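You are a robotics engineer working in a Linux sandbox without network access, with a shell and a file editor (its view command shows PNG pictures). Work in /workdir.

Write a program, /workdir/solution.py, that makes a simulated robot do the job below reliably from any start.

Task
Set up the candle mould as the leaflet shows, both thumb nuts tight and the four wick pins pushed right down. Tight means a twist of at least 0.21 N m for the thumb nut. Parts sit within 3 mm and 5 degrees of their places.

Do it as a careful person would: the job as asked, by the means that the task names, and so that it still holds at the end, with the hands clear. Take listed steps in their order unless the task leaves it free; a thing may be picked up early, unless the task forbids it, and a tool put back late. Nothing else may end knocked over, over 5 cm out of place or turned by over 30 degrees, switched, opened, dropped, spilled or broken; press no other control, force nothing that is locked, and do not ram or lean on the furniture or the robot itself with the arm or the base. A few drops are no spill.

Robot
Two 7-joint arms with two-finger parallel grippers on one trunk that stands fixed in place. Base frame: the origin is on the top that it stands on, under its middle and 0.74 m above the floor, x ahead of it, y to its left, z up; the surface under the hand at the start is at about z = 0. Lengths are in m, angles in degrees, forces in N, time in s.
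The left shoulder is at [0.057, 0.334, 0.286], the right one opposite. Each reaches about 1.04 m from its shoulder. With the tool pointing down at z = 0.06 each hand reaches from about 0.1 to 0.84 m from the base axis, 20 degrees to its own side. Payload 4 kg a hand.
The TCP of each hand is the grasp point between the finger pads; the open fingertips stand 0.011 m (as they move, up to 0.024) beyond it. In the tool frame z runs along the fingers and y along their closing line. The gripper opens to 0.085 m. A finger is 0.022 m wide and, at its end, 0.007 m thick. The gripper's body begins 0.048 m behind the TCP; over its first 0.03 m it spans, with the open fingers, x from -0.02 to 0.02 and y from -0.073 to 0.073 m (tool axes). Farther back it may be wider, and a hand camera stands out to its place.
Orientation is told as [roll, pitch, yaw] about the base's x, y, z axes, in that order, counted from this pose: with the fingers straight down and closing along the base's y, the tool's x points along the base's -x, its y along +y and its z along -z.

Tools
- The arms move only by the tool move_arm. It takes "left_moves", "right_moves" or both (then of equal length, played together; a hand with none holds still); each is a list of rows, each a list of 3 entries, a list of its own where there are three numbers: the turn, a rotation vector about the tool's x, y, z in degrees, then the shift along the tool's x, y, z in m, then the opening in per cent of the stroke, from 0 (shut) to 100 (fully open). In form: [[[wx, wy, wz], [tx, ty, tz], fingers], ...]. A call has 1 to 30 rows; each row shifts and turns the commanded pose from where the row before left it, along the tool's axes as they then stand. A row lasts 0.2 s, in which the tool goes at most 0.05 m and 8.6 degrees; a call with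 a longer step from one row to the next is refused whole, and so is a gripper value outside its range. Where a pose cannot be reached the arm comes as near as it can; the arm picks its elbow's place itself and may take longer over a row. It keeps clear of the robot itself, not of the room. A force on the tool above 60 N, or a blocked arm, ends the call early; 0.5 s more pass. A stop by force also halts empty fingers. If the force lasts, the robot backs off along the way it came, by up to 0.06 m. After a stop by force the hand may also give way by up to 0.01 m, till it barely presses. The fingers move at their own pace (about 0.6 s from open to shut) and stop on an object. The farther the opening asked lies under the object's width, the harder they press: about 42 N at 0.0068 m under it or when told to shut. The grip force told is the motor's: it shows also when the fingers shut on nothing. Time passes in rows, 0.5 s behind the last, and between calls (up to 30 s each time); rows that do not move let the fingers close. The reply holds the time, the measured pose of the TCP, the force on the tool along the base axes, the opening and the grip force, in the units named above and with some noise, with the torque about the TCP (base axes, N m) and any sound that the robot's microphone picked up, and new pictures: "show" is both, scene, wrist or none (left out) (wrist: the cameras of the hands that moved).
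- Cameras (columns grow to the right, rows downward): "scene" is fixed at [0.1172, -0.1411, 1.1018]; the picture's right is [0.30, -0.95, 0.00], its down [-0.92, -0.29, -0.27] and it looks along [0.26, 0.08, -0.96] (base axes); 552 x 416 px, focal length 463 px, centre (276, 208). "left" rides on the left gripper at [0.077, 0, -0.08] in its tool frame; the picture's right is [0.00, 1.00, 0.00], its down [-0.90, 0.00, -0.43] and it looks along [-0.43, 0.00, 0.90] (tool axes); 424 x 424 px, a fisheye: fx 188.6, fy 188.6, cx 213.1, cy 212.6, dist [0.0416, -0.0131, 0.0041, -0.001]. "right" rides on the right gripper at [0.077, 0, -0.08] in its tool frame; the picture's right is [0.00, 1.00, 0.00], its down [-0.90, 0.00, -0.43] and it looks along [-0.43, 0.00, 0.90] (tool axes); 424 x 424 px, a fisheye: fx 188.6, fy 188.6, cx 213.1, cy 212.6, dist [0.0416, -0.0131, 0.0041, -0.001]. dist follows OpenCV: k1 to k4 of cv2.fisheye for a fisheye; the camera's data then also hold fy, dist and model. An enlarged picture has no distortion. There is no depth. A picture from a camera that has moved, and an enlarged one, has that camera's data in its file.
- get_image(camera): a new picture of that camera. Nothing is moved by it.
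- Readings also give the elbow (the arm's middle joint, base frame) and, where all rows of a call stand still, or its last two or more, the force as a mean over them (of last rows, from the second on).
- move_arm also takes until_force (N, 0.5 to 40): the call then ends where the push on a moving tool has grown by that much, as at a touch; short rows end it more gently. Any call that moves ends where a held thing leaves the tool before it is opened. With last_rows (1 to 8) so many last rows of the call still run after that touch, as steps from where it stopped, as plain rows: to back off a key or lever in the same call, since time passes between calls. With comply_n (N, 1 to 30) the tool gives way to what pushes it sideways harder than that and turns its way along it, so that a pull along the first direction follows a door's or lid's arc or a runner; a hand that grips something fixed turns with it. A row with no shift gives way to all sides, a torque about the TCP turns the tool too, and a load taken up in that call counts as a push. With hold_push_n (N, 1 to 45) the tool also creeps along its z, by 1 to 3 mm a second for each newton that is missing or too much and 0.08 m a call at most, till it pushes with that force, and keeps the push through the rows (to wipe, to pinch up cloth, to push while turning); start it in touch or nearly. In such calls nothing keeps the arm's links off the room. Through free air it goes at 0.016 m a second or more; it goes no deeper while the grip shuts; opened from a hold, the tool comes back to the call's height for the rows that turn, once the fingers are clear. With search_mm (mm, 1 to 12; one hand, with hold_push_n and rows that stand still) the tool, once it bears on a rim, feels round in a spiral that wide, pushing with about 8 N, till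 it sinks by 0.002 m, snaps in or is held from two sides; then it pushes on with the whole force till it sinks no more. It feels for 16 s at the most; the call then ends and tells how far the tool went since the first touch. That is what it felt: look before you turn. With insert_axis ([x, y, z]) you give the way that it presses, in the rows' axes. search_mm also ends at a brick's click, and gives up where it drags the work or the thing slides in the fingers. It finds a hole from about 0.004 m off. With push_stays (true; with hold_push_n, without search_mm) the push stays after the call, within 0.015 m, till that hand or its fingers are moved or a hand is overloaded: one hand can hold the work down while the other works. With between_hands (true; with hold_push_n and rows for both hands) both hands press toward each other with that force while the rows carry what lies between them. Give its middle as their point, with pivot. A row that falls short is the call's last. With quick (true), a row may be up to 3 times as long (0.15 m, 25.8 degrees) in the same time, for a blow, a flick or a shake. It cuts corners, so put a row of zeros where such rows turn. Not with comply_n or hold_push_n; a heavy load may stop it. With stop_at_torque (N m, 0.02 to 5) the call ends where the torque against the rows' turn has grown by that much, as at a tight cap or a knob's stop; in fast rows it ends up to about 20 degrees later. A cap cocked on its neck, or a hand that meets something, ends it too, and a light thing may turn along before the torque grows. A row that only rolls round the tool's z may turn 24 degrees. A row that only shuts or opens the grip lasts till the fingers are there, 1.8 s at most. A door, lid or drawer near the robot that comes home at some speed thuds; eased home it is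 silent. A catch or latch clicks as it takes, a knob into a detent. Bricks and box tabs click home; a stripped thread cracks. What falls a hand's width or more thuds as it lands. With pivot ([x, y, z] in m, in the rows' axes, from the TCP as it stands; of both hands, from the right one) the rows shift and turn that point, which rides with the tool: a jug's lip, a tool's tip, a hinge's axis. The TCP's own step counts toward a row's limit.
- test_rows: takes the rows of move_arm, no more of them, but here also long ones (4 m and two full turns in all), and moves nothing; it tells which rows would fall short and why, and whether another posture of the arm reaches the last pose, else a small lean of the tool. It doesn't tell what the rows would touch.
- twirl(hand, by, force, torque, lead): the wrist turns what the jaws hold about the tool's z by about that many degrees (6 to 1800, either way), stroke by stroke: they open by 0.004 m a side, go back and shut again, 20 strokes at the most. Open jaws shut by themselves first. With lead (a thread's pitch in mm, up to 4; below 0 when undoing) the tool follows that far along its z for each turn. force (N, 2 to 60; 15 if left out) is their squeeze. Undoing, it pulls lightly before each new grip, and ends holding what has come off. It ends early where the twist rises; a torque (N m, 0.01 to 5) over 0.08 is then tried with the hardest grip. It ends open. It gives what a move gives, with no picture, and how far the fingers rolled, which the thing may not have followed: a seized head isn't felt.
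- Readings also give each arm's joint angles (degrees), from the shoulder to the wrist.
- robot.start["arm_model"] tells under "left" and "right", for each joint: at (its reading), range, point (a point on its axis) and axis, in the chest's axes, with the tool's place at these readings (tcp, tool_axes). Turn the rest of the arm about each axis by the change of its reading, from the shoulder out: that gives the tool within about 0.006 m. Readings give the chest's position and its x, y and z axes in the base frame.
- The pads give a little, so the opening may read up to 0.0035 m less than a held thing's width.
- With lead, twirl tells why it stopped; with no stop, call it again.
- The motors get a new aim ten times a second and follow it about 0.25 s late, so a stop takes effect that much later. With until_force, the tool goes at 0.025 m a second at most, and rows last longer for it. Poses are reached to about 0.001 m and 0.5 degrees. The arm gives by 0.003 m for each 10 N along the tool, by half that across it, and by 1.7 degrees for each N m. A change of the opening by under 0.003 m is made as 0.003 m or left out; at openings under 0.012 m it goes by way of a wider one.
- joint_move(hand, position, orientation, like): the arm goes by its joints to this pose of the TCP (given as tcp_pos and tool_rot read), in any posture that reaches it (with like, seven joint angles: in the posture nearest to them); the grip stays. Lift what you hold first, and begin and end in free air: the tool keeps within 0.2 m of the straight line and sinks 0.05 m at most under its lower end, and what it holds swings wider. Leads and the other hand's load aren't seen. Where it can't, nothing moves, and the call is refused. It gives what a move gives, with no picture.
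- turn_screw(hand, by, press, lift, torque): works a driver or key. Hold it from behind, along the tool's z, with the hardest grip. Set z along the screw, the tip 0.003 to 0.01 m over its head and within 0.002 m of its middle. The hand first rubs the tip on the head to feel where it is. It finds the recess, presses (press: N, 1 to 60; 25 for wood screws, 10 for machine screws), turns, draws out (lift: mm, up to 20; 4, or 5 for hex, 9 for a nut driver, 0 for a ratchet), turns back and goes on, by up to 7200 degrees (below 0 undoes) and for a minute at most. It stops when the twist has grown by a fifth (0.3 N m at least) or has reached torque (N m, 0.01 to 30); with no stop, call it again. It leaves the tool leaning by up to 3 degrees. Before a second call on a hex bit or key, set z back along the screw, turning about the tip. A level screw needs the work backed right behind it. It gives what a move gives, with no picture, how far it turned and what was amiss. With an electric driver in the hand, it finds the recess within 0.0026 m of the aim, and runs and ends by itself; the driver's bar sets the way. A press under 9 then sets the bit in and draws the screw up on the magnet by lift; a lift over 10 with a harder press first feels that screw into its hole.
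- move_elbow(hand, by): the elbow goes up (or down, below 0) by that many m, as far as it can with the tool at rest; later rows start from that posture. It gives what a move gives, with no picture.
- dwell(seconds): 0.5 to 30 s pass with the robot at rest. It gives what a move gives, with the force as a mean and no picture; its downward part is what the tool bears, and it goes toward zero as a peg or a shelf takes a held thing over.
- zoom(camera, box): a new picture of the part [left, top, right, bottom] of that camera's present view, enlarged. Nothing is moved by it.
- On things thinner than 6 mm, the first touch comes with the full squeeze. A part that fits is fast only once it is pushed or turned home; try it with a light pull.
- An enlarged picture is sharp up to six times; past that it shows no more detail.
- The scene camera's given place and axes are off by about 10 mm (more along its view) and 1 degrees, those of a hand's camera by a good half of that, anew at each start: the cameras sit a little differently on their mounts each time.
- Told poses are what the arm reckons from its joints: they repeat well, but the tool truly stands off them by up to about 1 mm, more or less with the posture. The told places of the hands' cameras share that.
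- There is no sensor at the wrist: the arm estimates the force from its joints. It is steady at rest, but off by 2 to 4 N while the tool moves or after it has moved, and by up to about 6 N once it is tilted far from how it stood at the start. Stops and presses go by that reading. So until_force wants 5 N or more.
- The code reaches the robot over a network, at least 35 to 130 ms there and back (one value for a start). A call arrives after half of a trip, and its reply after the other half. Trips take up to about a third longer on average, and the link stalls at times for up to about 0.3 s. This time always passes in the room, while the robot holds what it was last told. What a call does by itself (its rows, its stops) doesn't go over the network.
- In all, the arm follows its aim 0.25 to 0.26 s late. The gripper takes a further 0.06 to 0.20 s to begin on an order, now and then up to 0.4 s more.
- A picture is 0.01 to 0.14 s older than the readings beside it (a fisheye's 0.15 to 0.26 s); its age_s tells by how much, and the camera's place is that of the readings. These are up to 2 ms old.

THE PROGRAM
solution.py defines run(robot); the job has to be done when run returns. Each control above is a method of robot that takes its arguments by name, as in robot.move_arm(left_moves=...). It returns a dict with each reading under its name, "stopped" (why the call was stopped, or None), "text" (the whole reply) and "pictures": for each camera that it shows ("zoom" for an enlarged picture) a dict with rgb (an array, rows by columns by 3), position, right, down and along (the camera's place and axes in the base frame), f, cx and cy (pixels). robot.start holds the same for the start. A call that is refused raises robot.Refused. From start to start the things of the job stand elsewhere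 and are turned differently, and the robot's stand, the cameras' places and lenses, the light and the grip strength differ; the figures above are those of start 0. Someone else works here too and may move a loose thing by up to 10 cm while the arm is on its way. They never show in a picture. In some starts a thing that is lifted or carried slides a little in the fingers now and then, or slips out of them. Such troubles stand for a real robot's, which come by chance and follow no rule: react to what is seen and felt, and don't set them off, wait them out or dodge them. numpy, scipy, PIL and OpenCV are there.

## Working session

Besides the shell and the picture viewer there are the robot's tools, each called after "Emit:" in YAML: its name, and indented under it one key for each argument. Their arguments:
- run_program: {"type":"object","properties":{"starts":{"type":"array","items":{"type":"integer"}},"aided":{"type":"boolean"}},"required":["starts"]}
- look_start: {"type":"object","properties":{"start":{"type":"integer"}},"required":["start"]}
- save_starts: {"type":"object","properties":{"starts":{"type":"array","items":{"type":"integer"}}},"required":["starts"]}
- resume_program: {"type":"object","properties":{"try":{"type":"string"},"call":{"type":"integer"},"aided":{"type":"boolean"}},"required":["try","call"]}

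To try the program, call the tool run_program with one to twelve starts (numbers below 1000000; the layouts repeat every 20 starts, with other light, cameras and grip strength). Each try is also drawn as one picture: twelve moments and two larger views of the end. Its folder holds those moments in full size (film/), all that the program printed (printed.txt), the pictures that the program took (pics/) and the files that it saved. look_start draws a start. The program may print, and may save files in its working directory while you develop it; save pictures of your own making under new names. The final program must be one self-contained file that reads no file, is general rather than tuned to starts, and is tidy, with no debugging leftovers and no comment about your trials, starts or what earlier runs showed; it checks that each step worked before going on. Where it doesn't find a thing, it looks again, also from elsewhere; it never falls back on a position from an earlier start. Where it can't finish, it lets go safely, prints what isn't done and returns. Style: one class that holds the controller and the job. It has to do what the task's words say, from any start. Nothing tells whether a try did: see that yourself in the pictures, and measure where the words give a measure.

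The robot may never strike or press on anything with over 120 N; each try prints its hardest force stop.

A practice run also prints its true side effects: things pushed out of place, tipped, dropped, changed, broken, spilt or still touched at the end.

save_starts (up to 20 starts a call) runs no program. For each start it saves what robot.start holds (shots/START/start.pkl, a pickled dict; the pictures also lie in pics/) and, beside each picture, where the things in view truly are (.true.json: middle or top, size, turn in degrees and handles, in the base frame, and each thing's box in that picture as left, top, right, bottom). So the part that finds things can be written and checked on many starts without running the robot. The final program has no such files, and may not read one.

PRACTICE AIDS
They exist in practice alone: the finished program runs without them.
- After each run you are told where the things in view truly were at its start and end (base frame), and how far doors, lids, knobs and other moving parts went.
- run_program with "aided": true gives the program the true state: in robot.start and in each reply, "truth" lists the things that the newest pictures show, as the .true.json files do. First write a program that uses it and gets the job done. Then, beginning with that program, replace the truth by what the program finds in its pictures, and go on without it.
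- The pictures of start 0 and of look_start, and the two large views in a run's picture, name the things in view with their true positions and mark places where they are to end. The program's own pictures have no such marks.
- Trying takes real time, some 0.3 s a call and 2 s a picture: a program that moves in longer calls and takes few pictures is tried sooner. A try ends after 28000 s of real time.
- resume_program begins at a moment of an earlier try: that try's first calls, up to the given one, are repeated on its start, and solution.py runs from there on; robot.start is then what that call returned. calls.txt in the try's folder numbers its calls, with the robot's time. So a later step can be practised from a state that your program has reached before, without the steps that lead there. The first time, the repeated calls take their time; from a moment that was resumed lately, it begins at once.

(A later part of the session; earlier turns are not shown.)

```bash
cd /workdir && cat src/c_control.py
```

```text
# ----------------------------------------------------------------- the job

# Clearances in mm with their costs: from measured things, and from the generous outlines of the rest.
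MARGINS = ((14, 0.0), (9, 1.0), (6, 2.5), (4, 5.0), (2, 12.0))
CLUTTER_MARGINS = ((12, 0.0), (6, 1.0), (2, 2.5), (-2, 5.0), (-6, 9.0), (-10, 15.0), (-16, 25.0))
WRIST = 0.31
MAST = (-0.05, 0.0)
SAFE_HEIGHT = 0.2
FINGER_ROOM = 6
NUT_TORQUES = (0.34, 0.34, 0.3, 0.27, 0.24, 0.22)
THREAD_PITCH = 1.25
PIN_PUSH = 45
TRIES = 14
STILL = np.zeros((2, 3))
# Places that a hand may pass through on its way: how far out from its shoulder, and how high (m).
STOPS = (*product((0.4, 0.27, 0.52), (0.32, 0.42)), (0.15, 0.43))
# Places to look from: the arm's side, then how far ahead and to the left of the mould's guide bar (m).
STATIONS = ((-1, -0.06, -0.42), (1, -0.06, 0.4), (1, -0.22, 0.15), (-1, -0.22, -0.15), (1, -0.3, 0.42),
            (1, -0.1, 0.08), (1, 0.04, 0.26), (-1, 0.02, -0.22), (-1, -0.3, -0.36), (1, -0.34, 0.0), (-1, -0.3, -0.05))

# The parts in the leaflet's order, all in mm: their places along the mould, the height of their feet
# there, how far above that they first meet the mould, how far they are tried in from there, by how much
# they may miss and still slide in, and the aim's likely errors (along, across and in degrees).
SEATS = {
    'plug': Bag(places=CELLS, height=12, entry=8, probe=6, play=2.5, scatter=(1.5, 1.5, 0)),
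    'tube': Bag(places=CELLS, height=26, entry=12, probe=6, play=3, scatter=(1.8, 1.5, 0)),
    'plate': Bag(places=(0,), height=111, entry=55.5, probe=8, play=1.5, scatter=(0.9, 0.9, 0.2)),
    'spacer': Bag(places=RODS, height=124, entry=42.5, probe=6, play=1.8, scatter=(1.2, 1.2, 0)),
    'bar': Bag(places=(0,), height=144, entry=22.5, probe=8, play=1.5, scatter=(0.9, 0.9, 0.2)),
    'nut': Bag(places=RODS, height=154, entry=12.5, probe=6, play=1.5, scatter=(1.2, 1.2, 0)),
    'pin': Bag(places=CELLS, height=19, entry=135, probe=11, play=3.2, scatter=(2.2, 1.2, 0)),
}
# How far above their seats parts stand till they are screwed or pressed down (mm).
PROUD = {'nut': 6, 'pin': 7}
STEPS = [(kind, place) for kind, seat in SEATS.items() for place in seat.places]
# How far round a part the stand that it comes on may reach, and how high it is at most (m).
STANDS = {'pin': (0.05, 0.07), 'plate': (0.16, 0.02), 'bar': (0.12, 0.02)}


def seat_pose(kind, place):
    return shift(place * MM, 0, SEATS[kind].height * MM)


def mouths(kind):
    """The points of a part that have to find their way on to or into the mould."""
    return np.outer(RODS if kind in LONG else (0,), (MM, 0, 0))


def mast_gap(elbow, tool):
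    """How near the forearm comes to the robot's mast."""
    return norm(np.linspace(elbow, apply(tool, (0, 0, -WRIST)), 8)[:, :2] - MAST, axis=1).min()


def both_ways(angles):
    return sorted({sign * angle for angle in angles for sign in (-1, 1)}, key=abs)


def either_end(thing):
    """The moves that leave a thing as it lies but for which end counts as its foot."""
    return [np.eye(4)] + [upside_down(thing.kind)] * (thing.kind in REVERSIBLE and lean(thing.pose) > 20)


def grip(width, tips, tilts=(0,), rolls=(0,), aside=0, seats=True, flipped=False, deep=0, yaw=0):
    """A way to hold a part: its width there, the fingertips' height over its foot (or, if flipped, under
    its top), the hand's possible tilts along and across the pads, how far toward the pads' lower corner
    the part's axis lies, and whether the part can be seated when held so."""
    return Bag(width=width, tips=tips, tilts=tilts, rolls=rolls, aside=aside, seats=seats, flipped=flipped,
               deep=deep, yaw=yaw)


def side_grip(width, middle, deep, by_ends=False):
    """A way to lift a lying part: the pads' middle is so far along its axis, and they reach so deep past it."""
    return grip(width, middle - 11, (90,), seats=False, deep=deep, yaw=90 * by_ends)


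def grasp_pose(kind, hold, tilt):
    """The tool's pose in the frame of the part that it holds."""
    start = upside_down(kind) if hold.flipped else np.eye(4)
    height = hold.tips + (11 - hold.aside) * abs(np.sin(tilt * DEG))
    return (start @ shift(z=height * MM) @ spin(0, tilt) @ spin(hold.yaw) @ DOWN
            @ shift(np.sign(tilt) * hold.aside * MM, 0, (hold.deep - fingertip(hold.width)) * MM))


GRIPS = {
    'plug': [grip(33, 15), grip(40, 3, seats=False), grip(40, 3, (15, 30, 45, 60), aside=6, seats=False),
             grip(40, 9, (30, 45, 60), aside=6, seats=False, flipped=True), side_grip(40, 7, 7)],
    'tube': [grip(40, 62, (0, 15, 30)), grip(40, 55, (45, 60, 75), aside=6), side_grip(40, 45, 7)],
    'plate': [grip(54, 2.5, (0, 10, 20, 30), (0, 6))],
    'spacer': [grip(20, 4, (0, 15)), grip(20, 3, (30, 45, 60), aside=3),
               side_grip(20, 10, 4), side_grip(20, 10, 4, by_ends=True)],
    'bar': [grip(20, 1, (0, 10, 20), (0, 7, 14, 21))],
    'nut': [grip(30, 5), grip(30, 2, (15, 30, 45, 60), aside=6, seats=False),
            grip(30, 2, (30, 45, 60), aside=6, seats=False, flipped=True),
            side_grip(30, 10, 6), side_grip(16, 8, 8, by_ends=True)],
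    'pin': [grip(14, 138, (0, 15)), grip(14, 135, (60, 75), aside=3), side_grip(14, 145, 3.5),
            side_grip(3, 110, 2.5), side_grip(3, 70, 2), side_grip(3, 35, 1.5)],
}


# What is raised when a step didn't work, but may on another try.
Trouble = RuntimeError


class MouldSetter:
    """Drives the two arms and does the job."""

    def __init__(self, robot):
        self.robot = robot
        self.now = dict(robot.start)
        self.arms = [self.describe_arm('left', 1), self.describe_arm('right', -1)]
        self.bench = np.eye(4)
        self.leaflet = self.wall = self.base = None
        self.clutter = np.zeros(MAP_SIZE, np.float32)
        self.table = np.zeros(MAP_SIZE, bool)
        self.loose, self.built, self.placed = [], [], None
        self.lost, self.looked_at, self.failed = [], [], []

    # ---------------------------------------------------------- readings

    def call(self, control, **arguments):
        try:
            reply = getattr(self.robot, control)(**arguments)
        except self.robot.Refused as refusal:
            raise Trouble(f'{control} was refused: {refusal}') from None
        self.now.update(reply)
        return reply

    def tool(self, arm):
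        roll, pitch, yaw = self.now[arm.name + '_tool_rot']
        return shift(*self.now[arm.name + '_tcp_pos']) @ spin(yaw, pitch, roll) @ DOWN

    def width(self, arm):
        return self.now[arm.name + '_width'] / MM

    def joints(self, arm):
        return np.radians(self.now[arm.name + '_joint angles'])

    # -------------------------------------------------------- kinematics

    def describe_arm(self, name, side):
        model, lens = self.now['arm_model'][name], self.now['pictures'][name]
        arm = Bag(name=name, side=side, parked=False, held=None, plan=None, opening=85.0,
                  lens=Bag(f=lens['f'], centre=np.array([lens['cx'], lens['cy']]) - 0.5, dist=lens['dist']),
                  at=np.radians(model['at']), limits=np.radians(model['range']),
                  points=np.array(model['point']) + self.now['chest position'],
                  axes=unit(np.array(model['axis'])))
        arm.cross = np.cross(np.eye(3), arm.axes[:, None])
        arm.tool = self.tool(arm)
        arm.mount = inv(arm.tool) @ camera_pose(lens)
        return arm

    @staticmethod
    def forward(arm, joints):
        """The tool's pose, and a point on each joint's axis with that axis."""
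        angles = (joints - arm.at)[:, None, None]
        turns = np.eye(3) + np.sin(angles) * arm.cross + (1 - np.cos(angles)) * arm.cross @ arm.cross
        rotation, place = np.eye(3), np.zeros(3)
        points, axes = np.zeros((7, 3)), np.zeros((7, 3))
        for k in range(7):
            points[k], axes[k] = rotation @ arm.points[k] + place, rotation @ arm.axes[k]
            rotation = rotation @ turns[k]
            place = points[k] - rotation @ arm.points[k]
        return frame(rotation, place) @ arm.tool, points, axes

    def posture(self, arm, pose):
        """Elbow-up joint angles for the pose, or None where it isn't well within reach."""
        def angle(start, end, axis):
            return np.arctan2(np.cross(start, end) @ axis, start @ end)

        upper, fore = 0.421, 0.314
        wrist = apply(pose, (0, 0, -WRIST))
        aim = wrist - arm.points[1]
        if not 0.255 < norm(aim) < 0.722:
            return None
        for _ in range(3):
            reach = min(norm(aim), upper + fore - MM)
            rise = np.arccos((upper ** 2 + reach ** 2 - fore ** 2) / (2 * upper * reach))
            bend = np.arccos((reach ** 2 - upper ** 2 - fore ** 2) / (2 * upper * fore))
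            joints = np.array([np.arctan2(aim[1], aim[0]) * arm.axes[0, 2],
                               np.arccos(unit(aim)[2]) - rise, 0, bend, 0, 0, 0])
            straight, points, axes = self.forward(arm, joints)
            aim = aim + wrist - apply(straight, (0, 0, -WRIST))
        hinge = unit(np.cross(straight[:3, 2], pose[:3, 2]))
        joints[4:6] = angle(axes[5], hinge, axes[4]), angle(straight[:3, 2], pose[:3, 2], hinge)
        bent, _, axes = self.forward(arm, joints)
        joints[6] = angle(bent[:3, 0], pose[:3, 0], axes[6])
        spare = np.array([10, 5, 0, 2, 60, 3, 8]) * DEG
        free = ((joints > arm.limits[:, 0] + spare) & (joints < arm.limits[:, 1] - spare)).all()
        return joints if free and mast_gap(points[3], pose) > 0.1 else None

    # ---------------------------------------------------------- the room

    def assembly(self):
        """The shapes of the mould as far as it is built, in the base's frame."""
        return group('base') + [(SHAPES[kind], seat_pose(kind, place)) for kind, place in self.built]

    def scene(self):
        """Every known part that rests somewhere, with its pose."""
        parts = bodies(self.loose)
        if self.base is not None:
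            parts += [(form, self.base @ place) for form, place in self.assembly()]
        return parts

    @contextmanager
    def leaving_out(self, things):
        """Treats these loose things as gone for a while."""
        loose = self.loose
        self.loose = [thing for thing in loose if all(thing is not other for other in things)]
        try:
            yield
        finally:
            self.loose = loose

    def stand(self):
        """Outlines of the robot's own mast and of the feet of its arms."""
        def post(x, y, radius, top):
            return np.vstack([circle(x, z, radius)[::4, :3] for z in (0, top)]) * MM + (0, y * MM, 0)

        feet = [post(*arm.points[0, :2] / MM, 50, 350) for arm in self.arms]
        block = corners(shape((174, 50, 111)), shift(-0.013))
        return feet + [block, post(0, 0, 50, 35), post(-5, 0, 20, 900), post(-65, 0, 45, 900)]

    def height_map(self, goal=None):
        """Heights of all measured things, but for the rod that a part is to go on at the goal."""
        heights = np.zeros(MAP_SIZE, np.float32)
        parts = [(form, pose) for form, pose in self.scene()
                 if goal is None or form is not SHAPES['rod'] or apart(pose, goal) > MM]
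        for points in self.stand() + [body_points(form, pose) for form, pose in parts]:
            raise_map(heights, points, points[:, 2].max())
        if self.leaflet is not None:
            back, side, _ = np.moveaxis(apply(inv(self.leaflet), MAP_POINTS) / MM, 2, 0)
            heights = np.maximum(heights, (abs(side) < 214) * np.clip((back + 3) * 1.85, 0, 272) * MM)
        if self.wall is not None:
            heights[apply(inv(self.wall), MAP_POINTS)[..., 0] > -0.015] = 2.0
        return heights.astype(np.float32)

    @staticmethod
    def hover(pose, hang=0.0):
        """The pose lifted till the fingers, or a load that hangs so far below, pass over the parts."""
        return at_height(pose, max(pose[2, 3] + 0.03, SAFE_HEIGHT + max(hang, 0.025)))

    def way_is_free(self, arm, start, end, points, heights):
        """Tells whether the points, which ride on the tool, pass over the heights in a joint move."""
        pose, chain, _ = self.forward(arm, start)
        least_gap, way = min(0.085, mast_gap(chain[3], pose) - 0.01), np.linspace(start, end, 34)[1:-1]
        for joints in way.reshape(4, 8, 7).swapaxes(0, 1).reshape(-1, 7)[::-1]:
            pose, chain, _ = self.forward(arm, joints)
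            if not is_clear(heights, apply(pose, points)) or mast_gap(chain[3], pose) < least_gap:
                return False
        return True

    def route(self, arm, goal, detour):
        """The fewest postures by way of which the arm gets freely to the goal; a detour has one at least."""
        start, end = self.joints(arm), self.posture(arm, goal)
        if end is None:
            raise Trouble(f'a pose is out of reach of the {arm.name} arm')
        stops = []
        for (out, height), part in product(STOPS, (0.5, 0, 1, 0.25, 0.75)):
            stops.append(self.posture(arm, shift(arm.points[1, 0] + out, arm.points[1, 1], height) @ spin(180) @ DOWN))
            stops[-1][[0, 6]] = (start + part * (end - start))[[0, 6]]
        lifts = [self.posture(arm, shift(z=rise) @ pose) for rise in (0.06, 0.12) for pose in (self.tool(arm), goal)]
        stops += [joints for joints in lifts if joints is not None]
        stops.sort(key=lambda joints: np.random.rand() if detour else norm(joints - start) + norm(joints - end))
        heights, points = self.height_map(), hand_points(self.width(arm))[::3]
        if arm.held:
            points = np.vstack([points, body_points(SHAPES[arm.held.kind], arm.held.in_hand)])
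        for margin, clutter_margin in ((14, 14), (4, 4), (2, -16), (-6, -40)):
            grown = np.maximum(widen(heights, margin), widen(self.clutter, clutter_margin))
            unreached, routes = dict(enumerate(stops)), [[start]]
            for route in routes:
                if len(route) > detour and self.way_is_free(arm, route[-1], end, points, grown):
                    return route[1:] + [end]
                for k, joints in list(unreached.items()):
                    if self.way_is_free(arm, route[-1], joints, points, grown):
                        routes.append(route + [unreached.pop(k)])
        raise Trouble(f'there is no free way for the {arm.name} arm')

    # ------------------------------------------------------------ motion

    def check_grip(self, arm):
        """Notes where the held part has gone if it has slipped out: perhaps on to its seat."""
        thing, tool = arm.held, self.tool(arm)
        if thing and (self.width(arm) < max(thing.width - 6, 0.8) or 'left the tool' in (self.now['stopped'] or '')):
            arm.held = None
            if arm.plan.spot is None and apart(tool, arm.plan.put.tool) < 0.04:
                self.placed = thing.kind
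            self.lost.append((thing.kind, at_height(tool, 0.012)))
            raise Trouble(f'the {thing.kind} has slipped out')

    def send(self, arm, rows, **options):
        """Plays rows of turn and shift; returns why they were stopped, or None."""
        rows = [[np.degrees(turning).tolist(), list(map(float, way)), arm.opening / 0.85]
                for turning, way in rows]
        for first in range(0, len(rows), 30):
            reply = self.call('move_arm', **{arm.name + '_moves': rows[first:first + 30]}, **options)
            self.check_grip(arm)
            if reply['stopped']:
                return reply['stopped']
        return None

    def move(self, arm, goal, step=0.04, rest=2, **options):
        """Goes straight to the goal, reckoned from the measured pose, and lets the arm settle."""
        change = inv(self.tool(arm)) @ goal
        turning = twist(change)
        count = int(max(norm(change[:3, 3]) / step, norm(turning) / 0.13)) + 1
        rows = [(turning / count, turn(-turning * k / count) @ change[:3, 3] / count) for k in range(count)]
        return self.send(arm, rows + [STILL] * rest, **options)

    def feel(self, arm, goal, force=9, step=0.005):
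        """Goes slowly toward the goal and stops at a touch; returns how far it stays short (mm)."""
        self.move(arm, goal, step, until_force=force)
        return norm(self.tool(arm)[:3, 3] - goal[:3, 3]) / MM

    def fingers(self, arm, opening):
        arm.opening = float(np.clip(opening, 0, 85))
        self.send(arm, [STILL])

    def glide(self, arm, end, goal=None, halvings=3):
        """Moves the joints evenly to the end posture, in pieces where the robot wants that; tells if it could."""
        start = self.joints(arm)
        poses = np.array([self.forward(arm, joints)[0] for joints in np.linspace(start, end, 15)])
        path, goal = poses[:, :3, 3], poses[-1] if goal is None else goal
        bulge = norm(path - np.linspace(path[0], path[-1], 15), axis=1).max()
        if bulge < 0.16 and path[:, 2].min() > path[[0, -1], 2].min() - 0.04:
            orientation = Rotation.from_matrix((goal @ DOWN)[:3, :3]).as_euler('xyz', degrees=True)
            with suppress(self.robot.Refused):
                self.now.update(self.robot.joint_move(hand=arm.name, position=goal[:3, 3].tolist(),
                                                      orientation=orientation.tolist(), like=np.degrees(end).tolist()))
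                arm.parked = False
                self.check_grip(arm)
                if self.now['stopped']:
                    raise Trouble(f'the {arm.name} arm was stopped on its way')
                return True
        return halvings > 0 and self.glide(arm, (start + end) / 2, None, halvings - 1) \
            and self.glide(arm, end, goal, halvings - 1)

    def swing(self, arm, goal):
        """Goes by the joints to a pose in free air."""
        for detour in (False, True):
            *stops, end = self.route(arm, goal, detour)
            if all(self.glide(arm, joints) for joints in stops) and self.glide(arm, end, goal):
                return self.call('dwell', seconds=0.5)
        raise Trouble(f'the {arm.name} arm refuses the way')

    def park(self, arm):
        """Turns the arm aside, along the wall and high above the table; where it can't, draws it in."""
        shoulder = shift(*arm.points[1, :2], 0.42)
        if not arm.parked:
            try:
                self.swing(arm, shoulder @ frame(self.bench[:3, :3]) @ shift(y=0.26 * arm.side) @ spin(180) @ DOWN)
                arm.parked = True
            except Trouble:
                self.swing(arm, shoulder @ shift(0.15, 0, 0.01) @ spin(180) @ DOWN)

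    def travel(self, arm, goal):
        self.park(self.arms[arm is self.arms[0]])
        self.swing(arm, goal)

    def go_over(self, spot, views=()):
        """Brings an open hand upright over this spot, for a view unlike the given ones; returns its arm."""
        heights, options = widen(np.maximum(self.height_map(), self.clutter), 12), []
        for arm, yaw, tilt in product(self.arms, range(0, 360, 30), (0, -20, -40)):
            pose = self.hover(shift(*spot[:2, 3]) @ spin(yaw, tilt) @ DOWN)
            low, high = self.posture(arm, shift(z=-0.04) @ pose), self.posture(arm, pose)
            if low is not None and high is not None and is_clear(heights, apply(pose, hand_points(85))):
                cost = abs(high - self.joints(arm)).max() + abs(high[6]) + arm.parked - tilt
                cost += sum(max(0, 0.12 - apart(pose @ arm.mount, view.pose)) * 200 for view in views)
                options.append((cost, arm, pose))
        if not options:
            raise Trouble('no hand can get over a place')
        _, arm, pose = min(options, key=lambda option: option[0])
        self.travel(arm, pose)
        self.fingers(arm, 85)
        return arm

    def rise(self, arm):
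        """Lifts the hand straight up to where it can travel."""
        here = self.tool(arm)
        hang = here[2, 3] - underside(arm.held.kind, here @ arm.held.in_hand) if arm.held else 0
        if here[2, 3] < SAFE_HEIGHT + max(hang, 0.025) - 0.005:
            self.move(arm, shift(z=0.02) @ here, step=0.01, rest=0)
            self.move(arm, self.hover(here, hang), step=0.03, rest=0)

    # ----------------------------------------------------------- looking

    def view(self, arm, box=None):
        """The hand camera's whole picture, or an enlarged one of the box."""
        if box is None:
            picture = self.robot.get_image(camera=arm.name)['pictures'][arm.name]
        else:
            picture = self.robot.zoom(camera=arm.name, box=box)['pictures']['zoom']
        view = make_view(picture, self.tool(arm) @ arm.mount)
        view.tool, view.boxes = self.tool(arm), finger_boxes(self.width(arm))
        view.dist = arm.lens.dist if box is None else None
        return view

    def zoom(self, arm, points, pad):
        """An enlarged picture of the points and of pad (m) round them."""
        points = np.atleast_2d(points)
        eye = Bag(pose=self.tool(arm) @ arm.mount, **vars(arm.lens))
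        pixels = project(eye, points)
        border = pad * eye.f / norm(points - eye.pose[:3, 3], axis=1).min()
        limit = 0.9 * eye.centre.min()
        low = np.clip(pixels.min(0) - border, eye.centre - limit, eye.centre + limit)
        high = np.clip(pixels.max(0) + border, eye.centre - limit, eye.centre + limit)
        half = np.clip((high - low).max() / 2, 30, 150)
        middle = np.clip((low + high) / 2, eye.centre - limit + half, eye.centre + limit - half)
        return self.view(arm, np.rint([*(middle - half), *(middle + half)]).astype(int).tolist())

    def calibrate(self, arm):
        """Finds how the camera really sits on the hand from its views of the finger pads; tells if it did."""
        shots = []
        for opening in (85, 51):
            self.fingers(arm, opening)
            self.call('dwell', seconds=0.5)
            pads = finger_pads(self.width(arm))
            points = body_points(pads, np.eye(4))
            for side in (-1, 1):
                view = self.zoom(arm, apply(self.tool(arm), points[points[:, 1] * side > 0]), 0.011)
                view.boxes = None
                shots.append((view, pads))
        self.fingers(arm, 85)

        def sights(offset):
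            return [sight(view, [(pads, view.tool @ offset)], view.tool @ offset) for view, pads in shots]

        rough = search(sights(np.eye(4)), np.array([16, 16, 28, 0, 0, 0]) * UNITS, np.array([1, 1, 2, 1, 1, 1]) * UNITS)
        fits = []
        for seam in (0, -1.55, 1.55):
            offset = rough @ shift(y=seam * MM)
            for _ in range(2):
                found = fit(sights(offset), np.array([8, 8, 12, 0.7, 0.7, 0.7]) * UNITS, offset)
                offset = offset @ found.change
            fits.append((found.match, offset))
        match, offset = max(fits, key=lambda pair: pair[0])
        if match > 0.6:
            arm.mount = inv(offset) @ arm.mount
        return match > 0.8
```

```bash
cd /workdir && cat dev/tail.py; cat dev/live.py; ls runs/020_start139 | head -80
```

```text
# ---- development only
import pickle, time, traceback, sys, os
_count=[0]; _t0=time.time(); SAVE=True
_logf=[]
def log(*a):
    if not _logf: _logf.append(open('log.txt','w'))
    print(*a,file=_logf[0],flush=True)
np.set_printoptions(precision=1,suppress=True,linewidth=200)
def P(p): return f"{p[:3,3]*1000}{twist(p)/DEG}"
_truth={}
def _note(r):
    T=r.get('truth')
    if T is not None:
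        _truth['last']=T
        for t in T:
            if 'nut' in t['name'] and not _truth.get('nut'): _truth['nut']=1; log('NUT',t)
def _logcall(control,kw,r):
    a=kw.get('hand') or ('left' if 'left_moves' in kw else 'right' if 'right_moves' in kw else None)
    if a:
        extra=[l for l in r['text'].split('\n') if not l.startswith(('left','right','chest','time_s','stopped','truth'))]
        opts=' '.join(f'{k[:5]}={v}' for k,v in kw.items() if k not in('left_moves','right_moves','hand','position','orientation','like'))
        log(f"      #{_count[0]} t{r['time_s']:.0f} {control[:5]} {a[0]} {opts} {np.array(r[a+'_tcp_pos'])*1000} {np.array(r[a+'_tool_rot'])} F{np.array(r[a+'_force'])} T{np.round(np.array(r[a+'_wrist_torque'])*100).astype(int)} w{r[a+'_width']*1000:.1f} g{r[a+'_gripper_force']:.0f}",(r['stopped'] or '').replace('the force on the tool changed by as much as was asked','TOUCH').split('; the commanded')[0][:130],*[e[:400] for e in extra])
class _Spy:
    def __init__(s,r): s._r=r
    def __getattr__(s,k):
        f=getattr(s._r,k)
        if k in('start','Refused'): return f
        def g(**kw):
            if time.time()-_t0>MAXREAL[0]: raise SystemExit('real time is up')
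            try: r=f(**kw)
            except Exception as e: log('      REFUSED',k,str(e)[:300]); raise
            _count[0]+=1; _note(r); _logcall(k,kw,r)
            if k in('zoom','get_image'):
                for p in r['pictures'].values(): _truth['pic']=p
            return r
        return g
MAXREAL=[7500]
_view=MouldSetter.view
def _v(self,*a,**k):
    v=_view(self,*a,**k); v.n=_count[0]; v.pic=_truth['pic']; return v
MouldSetter.view=_v
_chart=MouldSetter.chart; _mc=make_chart; _raw=[]
def make_chart(whole,tiles,limbs):
    _raw.append(([dict(pic=v.pic,pose=v.pose,tool=v.tool,boxes=v.boxes,dist=v.dist) for v in [whole]+tiles],limbs))
    if SAVE: pickle.dump(_raw[-1],open(f'chart{_count[0]:04d}.pkl','wb'))
    _raw.clear(); return _mc(whole,tiles,limbs)
_measure=measure; _quiet=[0]
def _pack(views): return [dict(pic=v.pic,pose=v.pose,tool=v.tool,boxes=v.boxes,dist=v.dist) for v in views]
def _kind(f): return [k for k in SHAPES if SHAPES[k] is f][0]
def _draw(views,parts,screens,name):
    ims=[]
    for v in views:
        im=((v.rgb[:,:,::-1]/255.)**.7*255).astype(np.uint8).copy()
        s=parts and sight(v,parts,parts[0][1],screens)
        if s and len(s.points):
            uv,n,_=edge_pixels(s,np.eye(4)); off,w=find_edges(v,uv,n,2.)
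            for u,o,ww in zip(uv,off,w): cv2.circle(im,tuple(int(a) for a in u*16),8,(0,255,0) if ww>0 and abs(o)<1.3 else (0,0,255),-1,cv2.LINE_AA,4)
        ims.append(im)
    cv2.imwrite(name,np.hstack(ims))
def measure(views,parts,pivot,sigmas,spans=None,screens=()):
    r=_measure(views,parts,pivot,sigmas,spans,screens)
    if not _quiet[0]:
        who=sys._getframe(1).f_code.co_name
        log(f"    fit {who} {_kind(parts[0][0])} #{views[0].n} {P(inv(pivot)@r.pose)} m{r.match:.2f} n{r.count}")
        if SAVE and _truth.get('drawn')!=views[0].n:
            _truth['drawn']=views[0].n
            _draw(views,[(f,r.pose@p) for f,p in parts],screens,f'f{views[0].n:04d}.jpg')
            if r.match<.7 or who=='inspect': pickle.dump((_pack(views),[(_kind(f),p) for f,p in parts],pivot,r.pose,[(_kind(f),p) for f,p in screens]),open(f'f{views[0].n:04d}.pkl','wb'))
    return r
_identify=identify
def identify(view,kind,place,floor,screens):
    views=[view]
    _quiet[0]+=1; t=time.process_time()
    try: b=_identify(view,kind,place,floor,screens)
    finally: _quiet[0]-=1
    log(f'    identify {kind} #{views[0].n} at {place*1000} floor {floor*1000:.0f} cpu {time.process_time()-t:.0f}',b and f'{hub(b)[:3,3]*1000} lean {lean(b.pose):.0f} askew {b.askew} m{b.match:.2f} n{b.count}')
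    _draw(views,b and [(SHAPES[kind],b.pose)],screens,f'i{views[0].n:04d}.jpg')
    pickle.dump((_pack(views),kind,place,[(_kind(f),p) for f,p in screens],_truth.get('last'),floor),open(f'i{views[0].n:04d}.pkl','wb'))
    return b
_tri=triangulate
def triangulate(views,thing,screens):
    p0=thing.pose.copy(); _truth['drawn']=views[0].n; ok=_tri(views,thing,screens)
    log(f'    triangulate {thing.kind} #{views[0].n} {ok} {hub(thing)[:3,3]*1000} lean {lean(thing.pose):.0f}')
    _draw(views,[(SHAPES[thing.kind],thing.pose)],screens,f't{views[0].n:04d}.jpg')
    pickle.dump((_pack(views),thing.kind,p0,[(_kind(f),p) for f,p in screens],_truth.get('last')),open(f't{views[0].n:04d}.pkl','wb')); return ok
_ps=pin_swing
def pin_swing(views,head):
    r=_ps(views,head); view=views[-1]; log(f'    pin_swing #{view.n} {r:.1f} singles',*[round(float(_ps([v],head)),1) for v in views]); pickle.dump((_pack(views),head),open(f'p{view.n:04d}.pkl','wb')); head=view.tool@head
    im=view.rgb[:,:,::-1].copy(); cv2.circle(im,tuple(int(x) for x in project(view,apply(head@spin(0,r),(0,0,-PIN_HEAD)))),6,(0,0,255),1); cv2.imwrite(f'p{view.n:04d}.jpg',im)
    return r
def _wrap(name,show=None,quiet=False):
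    f=getattr(MouldSetter,name)
    def g(self,*a,**k):
        t=time.process_time(); _quiet[0]+=quiet
        try: r=f(self,*a,**k)
        except Exception as e:
            log(f'!! {name}: {type(e).__name__} {e}' if type(e) is RuntimeError else traceback.format_exc()); raise
        finally: _quiet[0]-=quiet
        if show:
            try: log(f'  {name} {time.process_time()-t:.0f}s',show(self,r,*a))
            except Exception: log(traceback.format_exc())
        return r
    setattr(MouldSetter,name,g)
def _state(s):
    d={k:v for k,v in s.__dict__.items() if k not in('robot','now','arms','failed')}
    d.update(clutter=s.clutter.astype(np.float16),arms=[(a.mount,a.parked,a.opening,a.held) for a in s.arms],now={k:v for k,v in s.now.items() if k not in('pictures','truth')})
    pickle.dump(d,open(f'state{_count[0]:04d}.pkl','wb'))
def _plan(p): return p and f"{p.arm.name} cost {p.cost:.1f} pick {p.pick.cost:.1f} put {p.put.cost:.1f} w{p.hold.width} tilt {p.tilt} {p.thing.kind} at {p.thing.pose[:3,3]*1000} lean {lean(p.thing.pose):.0f}"+(f" SPOT {p.spot[:2,3]*1000} lean {lean(p.spot):.0f}" if p.spot is not None else '')
def _things(s): return ' '.join(f"{t.kind[:3]}{hub(t)[:2,3]*1000}{getattr(t,'evidence',0):.2f}"+'*'*t.askew for t in s.loose)
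_wrap('take_stock',lambda s,r,c:f"{len(c)} charts base {s.base is not None and P(s.base)} "+_things(s))
_wrap('first_look',lambda s,r:P(s.bench))
_wrap('calibrate',lambda s,r,a:f'{r} {P(a.mount)}')
_wrap('choose',lambda s,r,*a:_plan(r))
for _n in ('fetch','aim','press','tighten','take','go_over','set_down','survey','locate_base','persist','travel','withdraw'): _wrap(_n)
_wrap('seek',lambda s,r,k,near:f'{k} {near[:3,3]*1000} missing {k!="base" and s.missing(k)}')
_wrap('suspects',lambda s,r,c,k,a:f'{k} {a} '+' '.join(str(np.rint(p[:3,3]*1000).astype(int))+f'{lean(p):.0f}' for p in r[:10]))
_wrap('look_ahead',lambda s,r:'')
_wrap('twirl',lambda s,r,a,*b:f'{b} {r}')
_wrap('inspect',lambda s,r,a,k,seat:f'{k} {r is not None and P(inv(s.base@seat)@r)}')
_wrap('lower',lambda s,r,a,goal,d:a.held.kind+P(inv(goal)@s.tool(a)@a.held.in_hand))
_wrap('line_up',lambda s,r,a,goal,d:f'{a.held.kind} {s.offsets(a,goal).ravel()}')
_wrap('engage',lambda s,r,a,seat:f'{a.held.kind} nudge {P(inv(s.base@seat)@r)} at {s.offsets(a,r).ravel()}')
_wrap('find_base',lambda s,r,c:f'{r} {s.base is not None and P(s.base)}')
_wrap('install',lambda s,r,k,x:(_state(s),f'=========== {k} {x} done at call {_count[0]}, t {s.now["time_s"]:.0f}, real {time.time()-_t0:.0f} cpu {time.process_time():.0f}')[1])
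def _hush(f):
    def g(*a,**k):
        _quiet[0]+=1
        try: return f(*a,**k)
        finally: _quiet[0]-=1
    return g
confirm=_hush(confirm); find_furniture=_hush(find_furniture)
_sv=MouldSetter.survey
def _survey(s,*a):
    r=_sv(s,*a); _state(s); return r
MouldSetter.survey=_survey
_sk=MouldSetter.seek; MAXSEEK=[14]
def _seek(s,*a):
    _truth['sk']=_truth.get('sk',0)+1; _state(s); log('  SEEK',a[0],a[1][:3,3]*1000)
    if _truth['sk']>MAXSEEK[0]: raise SystemExit('too many seeks')
    return _sk(s,*a)
MouldSetter.seek=_seek
def restore(robot,f):
    s=MouldSetter.__new__(MouldSetter); d=pickle.load(open(f,'rb')); st=pickle.load(open(os.path.dirname(f)+'/start.pkl','rb'))
    class R: start=st
    s.__init__(R); s.robot=_Spy(robot); d.pop('now'); s.now.update(robot.start)
    for a,x in zip(s.arms,d.pop('arms')): a.mount,a.parked,a.opening,a.held=x
    s.__dict__.update(d); s.clutter=s.clutter.astype(np.float32); _count[0]=int(f[-8:-4]); pickle.dump(st,open('start.pkl','wb')); return s
def job(s): s.work()
def run(robot):
    pickle.dump({k:v for k,v in robot.start.items()},open('start.pkl','wb'))
    s=MouldSetter(_Spy(robot))
    try: job(s)
    except BaseException: log(traceback.format_exc()); print(traceback.format_exc()[-400:])
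    import resource
    print('built',len(s.built),'MB',resource.getrusage(resource.RUSAGE_SELF).ru_maxrss//1024); _state(s)
import os,pickle,glob,time,sys
exec(''.join(open('/workdir/src/'+f).read() for f in sorted(os.listdir('/workdir/src'))))
np.set_printoptions(precision=1,suppress=True,linewidth=200)
NAMES={'silicone plug':'plug','mould tube':'tube','wick pin':'pin','pouring plate':'plate','pin guide bar':'bar','spacer':'spacer','mould base':'base','thumb nut':'nut'}
def P(p): return f"{p[:3,3]*1000}{twist(p)/DEG}"
def mkv(d):
    v=make_view(d['pic'],d['pose']); v.tool=d['tool']; v.boxes=d['boxes']; v.dist=d['dist']; return v
def load_chart(f):
    vs,limbs=pickle.load(open(f,'rb')); vs=[mkv(d) for d in vs]; return make_chart(vs[0],vs[1:],limbs)
def chart_pic(ch):
    l=ch.colours
    return np.uint8(np.clip(np.dstack([l['light']+2*l['blue'],l['light']+l['yellow'],l['light']+2*l['red']+l['yellow']])*90+128,0,255)*(0.3+0.7*ch.seen[...,None]))[::-1,::-1]
def load_state(run,n=None):
    d0=f'/workdir/runs/{run}/'; fs=sorted(glob.glob(d0+'state*.pkl')); f=fs[-1] if n is None else d0+f'state{n:04d}.pkl'
    d=pickle.load(open(f,'rb')); st=pickle.load(open(d0+'start.pkl','rb'))
    class R: start=st
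    s=MouldSetter(R)
    old='placed' not in d
    for a,x in zip(s.arms,d.pop('arms')):
        a.parked,a.opening,a.held=x[1:4]
        if not old: a.mount=x[0]
    s.now.update(d.pop('now',{}))
    for t in d['loose']: t.askew=getattr(t,'askew',False)
    s.__dict__.update(d); s.clutter=s.clutter.astype(np.float32); return s
def map_pic(s,x0=-.05,x1=.75,y0=-.65,y1=.65):
    im=cv2.applyColorMap(np.uint8(np.clip(s.height_map()/0.3,0,1)**.5*255),cv2.COLORMAP_BONE)
    c=s.clutter>0; im[c,2]=np.uint8(np.clip(100+s.clutter[c]/.29*155,0,255)); im[c,0]//=2
    (r0,c0),(r1,c1)=map_cells(np.array([[x0,y0,0],[x1,y1,0]]))
    return im[r0:r1,c0:c1][::-1,::-1]
def crop(im,x0=-.05,x1=.75,y0=-.65,y1=.65):
    (r0,c0),(r1,c1)=map_cells(np.array([[x0,y0,0],[x1,y1,0]])); return im[::-1,::-1][r0:r1,c0:c1][::-1,::-1]
import json
def pic_of(d,n):
    calls=[int(l.split()[0]) for l in open(d+'/calls.txt') if l.split() and l.split()[-1] in('zoom','get_image')]
    fs=sorted((int(os.path.basename(g).split('_')[0]),g) for g in glob.glob(d+'/pics/*.png')); fs=[g for k,g in fs if k>0]
    g=fs[calls.index(n)]; j=json.load(open(g[:-3]+'json')); j['rgb']=cv2.imread(g)[:,:,::-1].copy(); return j
calls.txt
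chart0031.pkl
chart0038.pkl
chart0050.pkl
chart0060.pkl
chart0070.pkl
chart0602.pkl
chart0616.pkl
chart0646.pkl
chart0656.pkl
chart0702.pkl
chart0748.pkl
chart0800.pkl
chart0850.pkl
chart0904.pkl
chart0962.pkl
chart1036.pkl
chart1095.pkl
chart1151.pkl
chart1234.pkl
chart1247.pkl
chart1264.pkl
chart1274.pkl
chart1304.pkl
chart1326.pkl
chart1391.pkl
chart1449.pkl
chart1501.pkl
chart1553.pkl
chart1602.pkl
chart1654.pkl
f0074.jpg
f0077.jpg
f0084.jpg
f0085.jpg
f0088.jpg
f0088.pkl
f0091.jpg
f0094.jpg
f0096.jpg
f0100.jpg
f0100.pkl
f0104.jpg
f0107.jpg
f0114.jpg
f0115.jpg
f0115.pkl
f0118.jpg
f0121.jpg
f0124.jpg
f0126.jpg
f0130.jpg
f0130.pkl
f0134.jpg
f0137.jpg
f0144.jpg
f0145.jpg
f0145.pkl
f0148.jpg
f0151.jpg
f0154.jpg
f0156.jpg
f0160.jpg
f0160.pkl
f0164.jpg
f0167.jpg
f0174.jpg
f0175.jpg
f0178.jpg
f0178.pkl
f0181.jpg
f0187.jpg
f0189.jpg
f0193.jpg
f0193.pkl
f0197.jpg
f0200.jpg
f0207.jpg
f0216.jpg
f0219.jpg
```

```bash
cd /workdir && head -70 runs/020_start139/log.txt | cut -c1-260; cat dev/t20.py
```

```text
      #1 t2 move_ l  [249.4 189.8 419.7] [ -0.1 -10.3  -0.1] F[ 2.5  2.1 -0.2] T[-18  46 -12] w85.1 g0 
      #2 t4 move_ r  [ 248.8 -189.3  419.7] [  0.3 -10.4  -0.2] F[-0.1 -0.3 -2.4] T[8 4 0] w85.1 g0 
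      #3 t7 joint l  [250.2 189.7 419.5] [  0.  -10.   -0.1] F[-0.2  0.4 -0.4] T[ 9 -8 -2] w85.1 g0 
      #5 t9 move_ l  [250.2 189.7 419.8] [  0.  -10.   -0.1] F[-0.3  0.3 -0.4] T[ 11 -10  -2] w85.1 g0 
      #9 t11 move_ l  [250.2 189.7 419.8] [  0.  -10.   -0.1] F[-0.3  0.2 -0.5] T[12 -9 -2] w51.1 g0 
      #13 t14 move_ l  [250.2 189.7 419.7] [  0.  -10.   -0.1] F[-0.4  0.3 -0.4] T[ 11 -11  -1] w85.1 g0 
  calibrate 2s True [ 79.3   1.8 -84.5][-20.3 -20.1  88. ]
      #14 t19 joint r  [ 250.3 -190.1  419.7] [  0.2 -10.   -0.1] F[-1.  -1.8 -0.4] T[23 -4  7] w85.1 g0 
      #16 t21 move_ r  [ 250.3 -190.2  419.9] [  0.2 -10.1  -0.1] F[-1.2 -1.8 -0.4] T[22 -6  7] w85.1 g0 
      #20 t24 move_ r  [ 250.3 -190.2  419.8] [  0.3 -10.1  -0.1] F[-1.2 -1.7 -0.5] T[23 -7  8] w51.1 g0 
      #24 t26 move_ r  [ 250.3 -190.2  419.8] [  0.2 -10.1  -0.1] F[-1.2 -1.9 -0.4] T[25 -6  8] w85.1 g0 
  calibrate 1s True [ 70.3   3.9 -71.2][-19.5 -19.2  88.1]
  first_look 9s [442.4 -53.4   0. ][ 0.   0.  45.2]
!! travel: RuntimeError there is no free way for the left arm
      #39 t44 joint r  [ 242.  -517.6  420.2] [   0.1    0.2 -134.7] F[ 0.1  0.6 -0.2] T[-1 12  6] w85.1 g0 
      #41 t51 joint l  [116.1 186.2 420.3] [-0.3  0.  90.2] F[1.2 0.4 0.4] T[-2  9 -2] w85.1 g0 
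      #43 t53 move_ l  [116.3 186.1 420.3] [-0.2  0.  90.2] F[1.3 0.1 0.5] T[ 1 10 -1] w85.1 g0 
      #51 t57 joint l  [ 180.8 -104.6  419.5] [-0.2 -0.1 90.2] F[-1.5  2.  -0.3] T[-32 -23   0] w85.1 g0 
      #53 t59 move_ l  [ 180.7 -104.1  420.1] [-0.2  0.  90.2] F[-1.5  1.9 -0.3] T[-30 -22  -7] w85.1 g0 
  find_base 8s True [346.9 -78.    0. ][ -0.   -0.  140.9]
  take_stock 25s 4 charts base [346.9 -78.    0. ][ -0.   -0.  140.9] pla[ 300.4 -428. ]1.89 bar[442.4 -53.5]1.87 tub[ 10.  100.5]1.87 tub[106.1 -10.9]1.76 tub[178.4  79.6]1.72 tub[210.4 144.1]1.72 plu[161.2 -72.4]1.75 plu[ 196.5 -237. ]1.73 plu[ 124.6 -137.8]
!! travel: RuntimeError there is no free way for the left arm
!! travel: RuntimeError there is no free way for the left arm
      #61 t91 joint l  [315.2 -68.  419.9] [ 0.   0.1 90.2] F[-0.9 -0.4 -1.9] T[  5 -19   2] w85.1 g0 
      #63 t93 move_ l  [314.7 -68.2 420. ] [-0.1  0.  90.2] F[-1.  -0.5 -1.6] T[  6 -19   3] w85.1 g0 
  take_stock 11s 5 charts base [346.9 -78.    0. ][ -0.   -0.  140.9] pla[ 300.4 -428. ]1.89 bar[442.4 -53.5]1.87 tub[ 10.  100.5]1.87 tub[106.1 -10.9]1.76 tub[178.4  79.6]1.72 tub[210.4 144.1]1.72 plu[161.2 -72.4]1.75 plu[ 196.5 -237. ]1.73 plu[ 124.6 -137.8]
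  choose 3s left cost 5.3 pick 0.0 put 5.0 w33 tilt 0 plug at [ 196.5 -237.     0. ] lean 0
      #71 t109 move_ l  [314.7 -68.1 420. ] [-0.1  0.  90.2] F[-0.9 -0.3 -1.8] T[  4 -18   3] w45.2 g0 
      #72 t111 joint l  [ 196.3 -237.3  224.5] [ 0.  -0.2 60. ] F[-0.8  1.8 -0.7] T[-21 -18  -2] w45.2 g0 
    fit locate plug #74 [-0.2 -0.7 -0.3][-0. -0.  0.] m0.85 n295
      #75 t113 move_ l  [ 196.6 -237.1  224.8] [ 0.  -0.2 60.1] F[-0.9  1.8 -1.1] T[-21 -19  -3] w45.2 g0 
      #76 t121 move_ l until=9 [ 194.9 -239.2   63.5] [ 0.1  0.3 59.7] F[-0.7  0.1  0. ] T[  9 -10 -19] w45.2 g0 
    fit locate plug #77 [-0.1  0.5 -0.9][-0. -0. -0.] m0.87 n277
      #78 t123 move_ l until=9 [ 196.5 -237.2   36.4] [-0.1  0.  60.1] F[-0.8  0.5 -0.3] T[-9 -4  3] w45.2 g0 
      #79 t124 move_ l  [ 196.5 -237.1   37.5] [-0.1  0.  60.1] F[-0.8  0.3 -0.8] T[ -5 -11   8] w32.0 g28 
      #80 t126 move_ l  [ 196.5 -237.4   57.8] [-0.2  0.1 60.1] F[ 0.3  0.9 -2.5] T[ -7  -1 -15] w32.0 g28 
      #81 t127 move_ l  [ 196.3 -237.1  238.4] [-0.1  0.1 60.1] F[-0.7  1.4 -1.1] T[-10 -13   7] w32.0 g29 
      #82 t129 joint l  [ 416.7 -134.7  238.1] [ 0.   0.  90.6] F[-1.3  0.  -1. ] T[ 11 -23 -13] w32.0 g29 
    fit look_in_hand plug #84 [-0.4  0.   0.5][-0.2  0.1  0. ] m0.87 n240
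    fit locate_base base #85 [-0.2  0.8 -0.1][-0.  -0.  -0.2] m0.75 n646
      #87 t138 move_ l until=9 [ 415.7 -135.7   88.4] [ 0.   0.  90.6] F[ 0.1  1.  -1.5] T[5 3 0] w32.0 g28 
    fit locate_base base #88 [ 0.5  0.2 -0.1][-0. -0.  0.] m0.64 n271
      #90 t141 move_ l until=9 [ 415.3 -135.9   66.2] [-0.5 -0.3 90.6] F[-0.2  0.3 -0.6] T[ 7 10  1] w32.0 g29 
    fit look_in_hand plug #91 [ 0.  0. -0.][-0.  0. -0.] m0.82 n228
      #92 t142 move_ l until=9 [ 416.  -135.8   61.9] [ 0.  -0.1 90.6] F[-0.2  0.7 -0.4] T[-10 -13  -7] w32.0 g28 
  line_up 0s plug [ 0.2 -0.2 10.8]
      #93 t144 move_ l until=7 [ 415.7 -135.6   53.2] [ 0.  -0.1 91.1] F[-0.2  1.5  0.3] T[ 8  0 -5] w32.0 g29 
    fit look_in_hand plug #94 [ 0.1  0.  -0.1][-0.   0.1  0. ] m0.83 n206
  engage 0s plug nudge [-0.  0.  0.][ 0. -0. -0.] at [-0.2 -0.1  2.2]
      #95 t145 move_ l until=7 [ 415.8 -135.4   49.5] [-0.4 -0.3 90.6] F[-1.2  3.9  5.2] T[5 4 0] w32.0 g29 
    fit look_in_hand plug #96 [ 0.  -0.  -0.1][0.  0.4 0. ] m0.82 n195
  lower 0s plug[ 0.1 -0.2 -1.4][-0.2  0.3 -0.1]
      #97 t147 move_ l  [ 415.8 -135.4   49.4] [-0.4 -0.3 90.6] F[-0.2  1.  -0.3] T[-1 -7  2] w41.9 g0 
      #98 t148 move_ l  [ 415.5 -135.9   67.1] [-0.5 -0.3 90.6] F[-0.6  0.3 -2.1] T[ 8 -9 -9] w42.5 g0 
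      #99 t150 move_ l  [ 415.5 -135.6  224.9] [-0.5 -0.3 90.6] F[-0.4  0.8 -0.5] T[ 8 -5 -4] w41.9 g0 
    fit inspect plug #100 [ 0.6 -0.2 -1. ][-0.  0. -0.] m0.83 n256
  inspect 0s plug [ 0.6 -0.2 -1. ][-0.  0. -0.]
  install 5s =========== plug -90 done at call 100, t 150, real 472 cpu 79
  choose 2s left cost 0.3 pick 0.0 put 0.0 w33 tilt 0 plug at [ 124.6 -137.8    0. ] lean 0
      #101 t154 move_ l  [ 415.6 -135.8  224.5] [-0.4 -0.3 90.6] F[-0.4  0.9 -0.3] T[ 6 -5 -5] w45.2 g0 
      #102 t156 joint l  [ 124.6 -137.3  225.1] [ 0.1  0.  60.2] F[ 1.3  0.2 -0.9] T[ 3 15  0] w45.2 g0 
    fit locate plug #104 [ 1.6 -1.6 -0.3][-0. -0. -0.] m0.81 n281
      #105 t158 move_ l  [ 125.5 -139.7  225.1] [ 0.2  0.  59.7] F[ 0.2  1.4 -1.4] T[-13  -8  -3] w45.2 g0 
      #106 t166 move_ l until=9 [ 127.  -139.8   63.6] [-0.3  0.  60.1] F[ 0.2  0.4 -0.7] T[ 1 -6 -3] w45.2 g0 
    fit locate plug #107 [-0.2  0.5 -0.6][-0. -0. -0.] m0.82 n261
      #108 t168 move_ l until=9 [ 126.1 -139.4   37.9] [-0.3 -0.1 60.1] F[ 0.3  1.3 -0.5] T[ 7 -3 11] w45.2 g0 
      #109 t170 move_ l  [ 126.1 -139.6   38. ] [-0.3  0.  60.1] F[ 0.4  1.3 -0.3] T[ 6 -3 11] w32.0 g28 
      #110 t171 move_ l  [ 126.1 -139.6   57.9] [-0.3  0.  60.1] F[-0.1  1.5 -2.8] T[-7 -9 -9] w32.0 g29 
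      #111 t173 move_ l  [ 125.7 -139.2  239.5] [-0.3  0.  60.1] F[ 0.6 -0.1 -1.7] T[ 13  -8 -18] w32.0 g29 
      #112 t175 joint l  [369.2 -97.3 238.4] [ -0.3   0.  110.7] F[-0.7 -0.5 -0.7] T[ 15 -21  -2] w32.0 g28 
# offline survey + plan on recorded charts: python dev/t20.py run...
exec(open('/workdir/dev/live.py').read())
def survey(run):
    d0=f'/workdir/runs/{run}/'; st=pickle.load(open(d0+'start.pkl','rb'))
    class R: start=st
    s=MouldSetter(R); first=int(sorted(glob.glob(d0+'state*'))[0][-8:-4])
    fs=[f for f in sorted(glob.glob(d0+'chart*')) if int(f[-8:-4])<=first]
    C=[load_chart(f) for f in fs[:2]]
    for kind, behind in (('bar', 0.0), ('base', 0.1)):
        t=find_things(C, kind, 1)
        if t: thing=t[0]; s.bench = shift(*thing.pose[:2, 3]) @ spin(heading(thing.pose) % 180 - 90) @ shift(behind); s.wall = s.bench @ shift(x=0.17); break
    ok=False
    for f in fs[2:]:
        C.append(load_chart(f))
        if len(C)>=4 and (s.base is not None or s.find_base(C)):
            s.take_stock(C); miss=[k for k in SEATS if s.missing(k)]
            if not miss: ok=True; break
            if len(C)>4: print('  missing',miss,[(k,[np.rint(p[:2]*1000).astype(int).tolist() for p in s.suspects(C,k,True)[:5]]) for k in miss if k not in LONG])
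    T=[Bag(kind=NAMES[t['name']],pose=shift(*t['centre'])) for t in st['truth'] if t['name'] in NAMES]
    err=' '.join(f"{t.kind[:3]}{min([apart(t.pose,u.pose) for u in T if u.kind==t.kind]+[.999])*1000:.0f}" for t in s.loose)
    print(run,len(C),len(fs),ok,'wall',round(heading(s.wall),1),'leaflet',s.leaflet is not None and (round(heading(s.leaflet),1),s.leaflet[:2,3]*1000),err,flush=True)
    return s
def cached(run):
    f=f'/tmp/sv_{run}.pkl'
    if not os.path.exists(f):
        s=survey(run); pickle.dump({k:v for k,v in s.__dict__.items() if k not in('robot',)},open(f,'wb'))
    s=MouldSetter.__new__(MouldSetter); s.__dict__.update(pickle.load(open(f,'rb'))); return s
def tag(p): return f" {'T'*(p.spot is not None)}{p.arm.name[0]}{p.cost:.0f}"+(f"/{p.tilt}" if p.tilt else '')+(f"{p.thing.kind}{hub(p.thing)[:2,3]*1000}" if p.cost>14 or p.spot is not None else '')
def simulate(s,first=0):
    J={a.name:s.posture(a,s.home(a)) for a in s.arms}; s.joints=lambda a:J[a.name]; out=['']
    s.width=lambda a:a.opening
    def go(a,pose):
        o=s.arms[a is s.arms[0]]
        if not o.parked:
            aside = frame(s.bench[:3, :3]) @ shift(y=0.26 * o.side) @ spin(180); g=at_height(shift(*o.points[1]) @ aside @ DOWN, 0.42)
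            go1(o,g); o.parked=True
        go1(a,pose); a.parked=False
    def go1(a,pose):
        s.tool=lambda a:s.forward(a,J[a.name])[0]
        try: r=s.route(a,pose,False); out[0]+='+'*(len(r)-1)
        except Trouble as e: out[0]+=f' NOWAY({a.name} {s.tool(a)[:3,3]*1000}->{pose[:3,3]*1000})'
        j=s.posture(a,pose)
        if j is not None: J[a.name]=j
    def fetch(p):
        out[0]+=tag(p); a=p.arm; a.opening=p.hold.width+12; go(a,s.hover(p.pick.tool)); J[a.name]=p.pick.joints
        t=p.thing; t.in_hand=inv(p.grasp); a.held=t; a.plan=p; a.opening=p.hold.width; s.loose=[x for x in s.loose if x is not t]
    def set_down(a,spot):
        t=a.held; tool=s.holding(a,spot); go(a,s.hover(tool,tool[2,3]-underside(t.kind,spot))); t.pose=spot; a.held=None; s.loose.append(t)
    s.fetch=fetch; s.set_down=set_down; last=None
    for kind,x in STEPS[first:]:
        if kind!=last: out[0]+=' | '+kind[:3]; last=kind
        if (kind,x)==('tube',CELLS[0]): out[0]+='('; s.look_ahead(); out[0]+=')'
        try:
            a=s.take(kind,s.base@seat_pose(kind,x)); go(a,a.plan.put.above); a.held=None
        except Trouble as e:
            out[0]+=f' NONE({e})'
            for t in [t for t in s.loose if t.kind==kind][:1]: out[0]+=f'{t.pose[:2,3]*1000}'; s.loose=[u for u in s.loose if u is not t]
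        s.built.append((kind,x))
    return out[0]
if __name__=='__main__':
    for run in sys.argv[1:]:
        s=cached(run); t=time.process_time(); print(run[-3:],simulate(s),f'{time.process_time()-t:.0f}s',flush=True)
```

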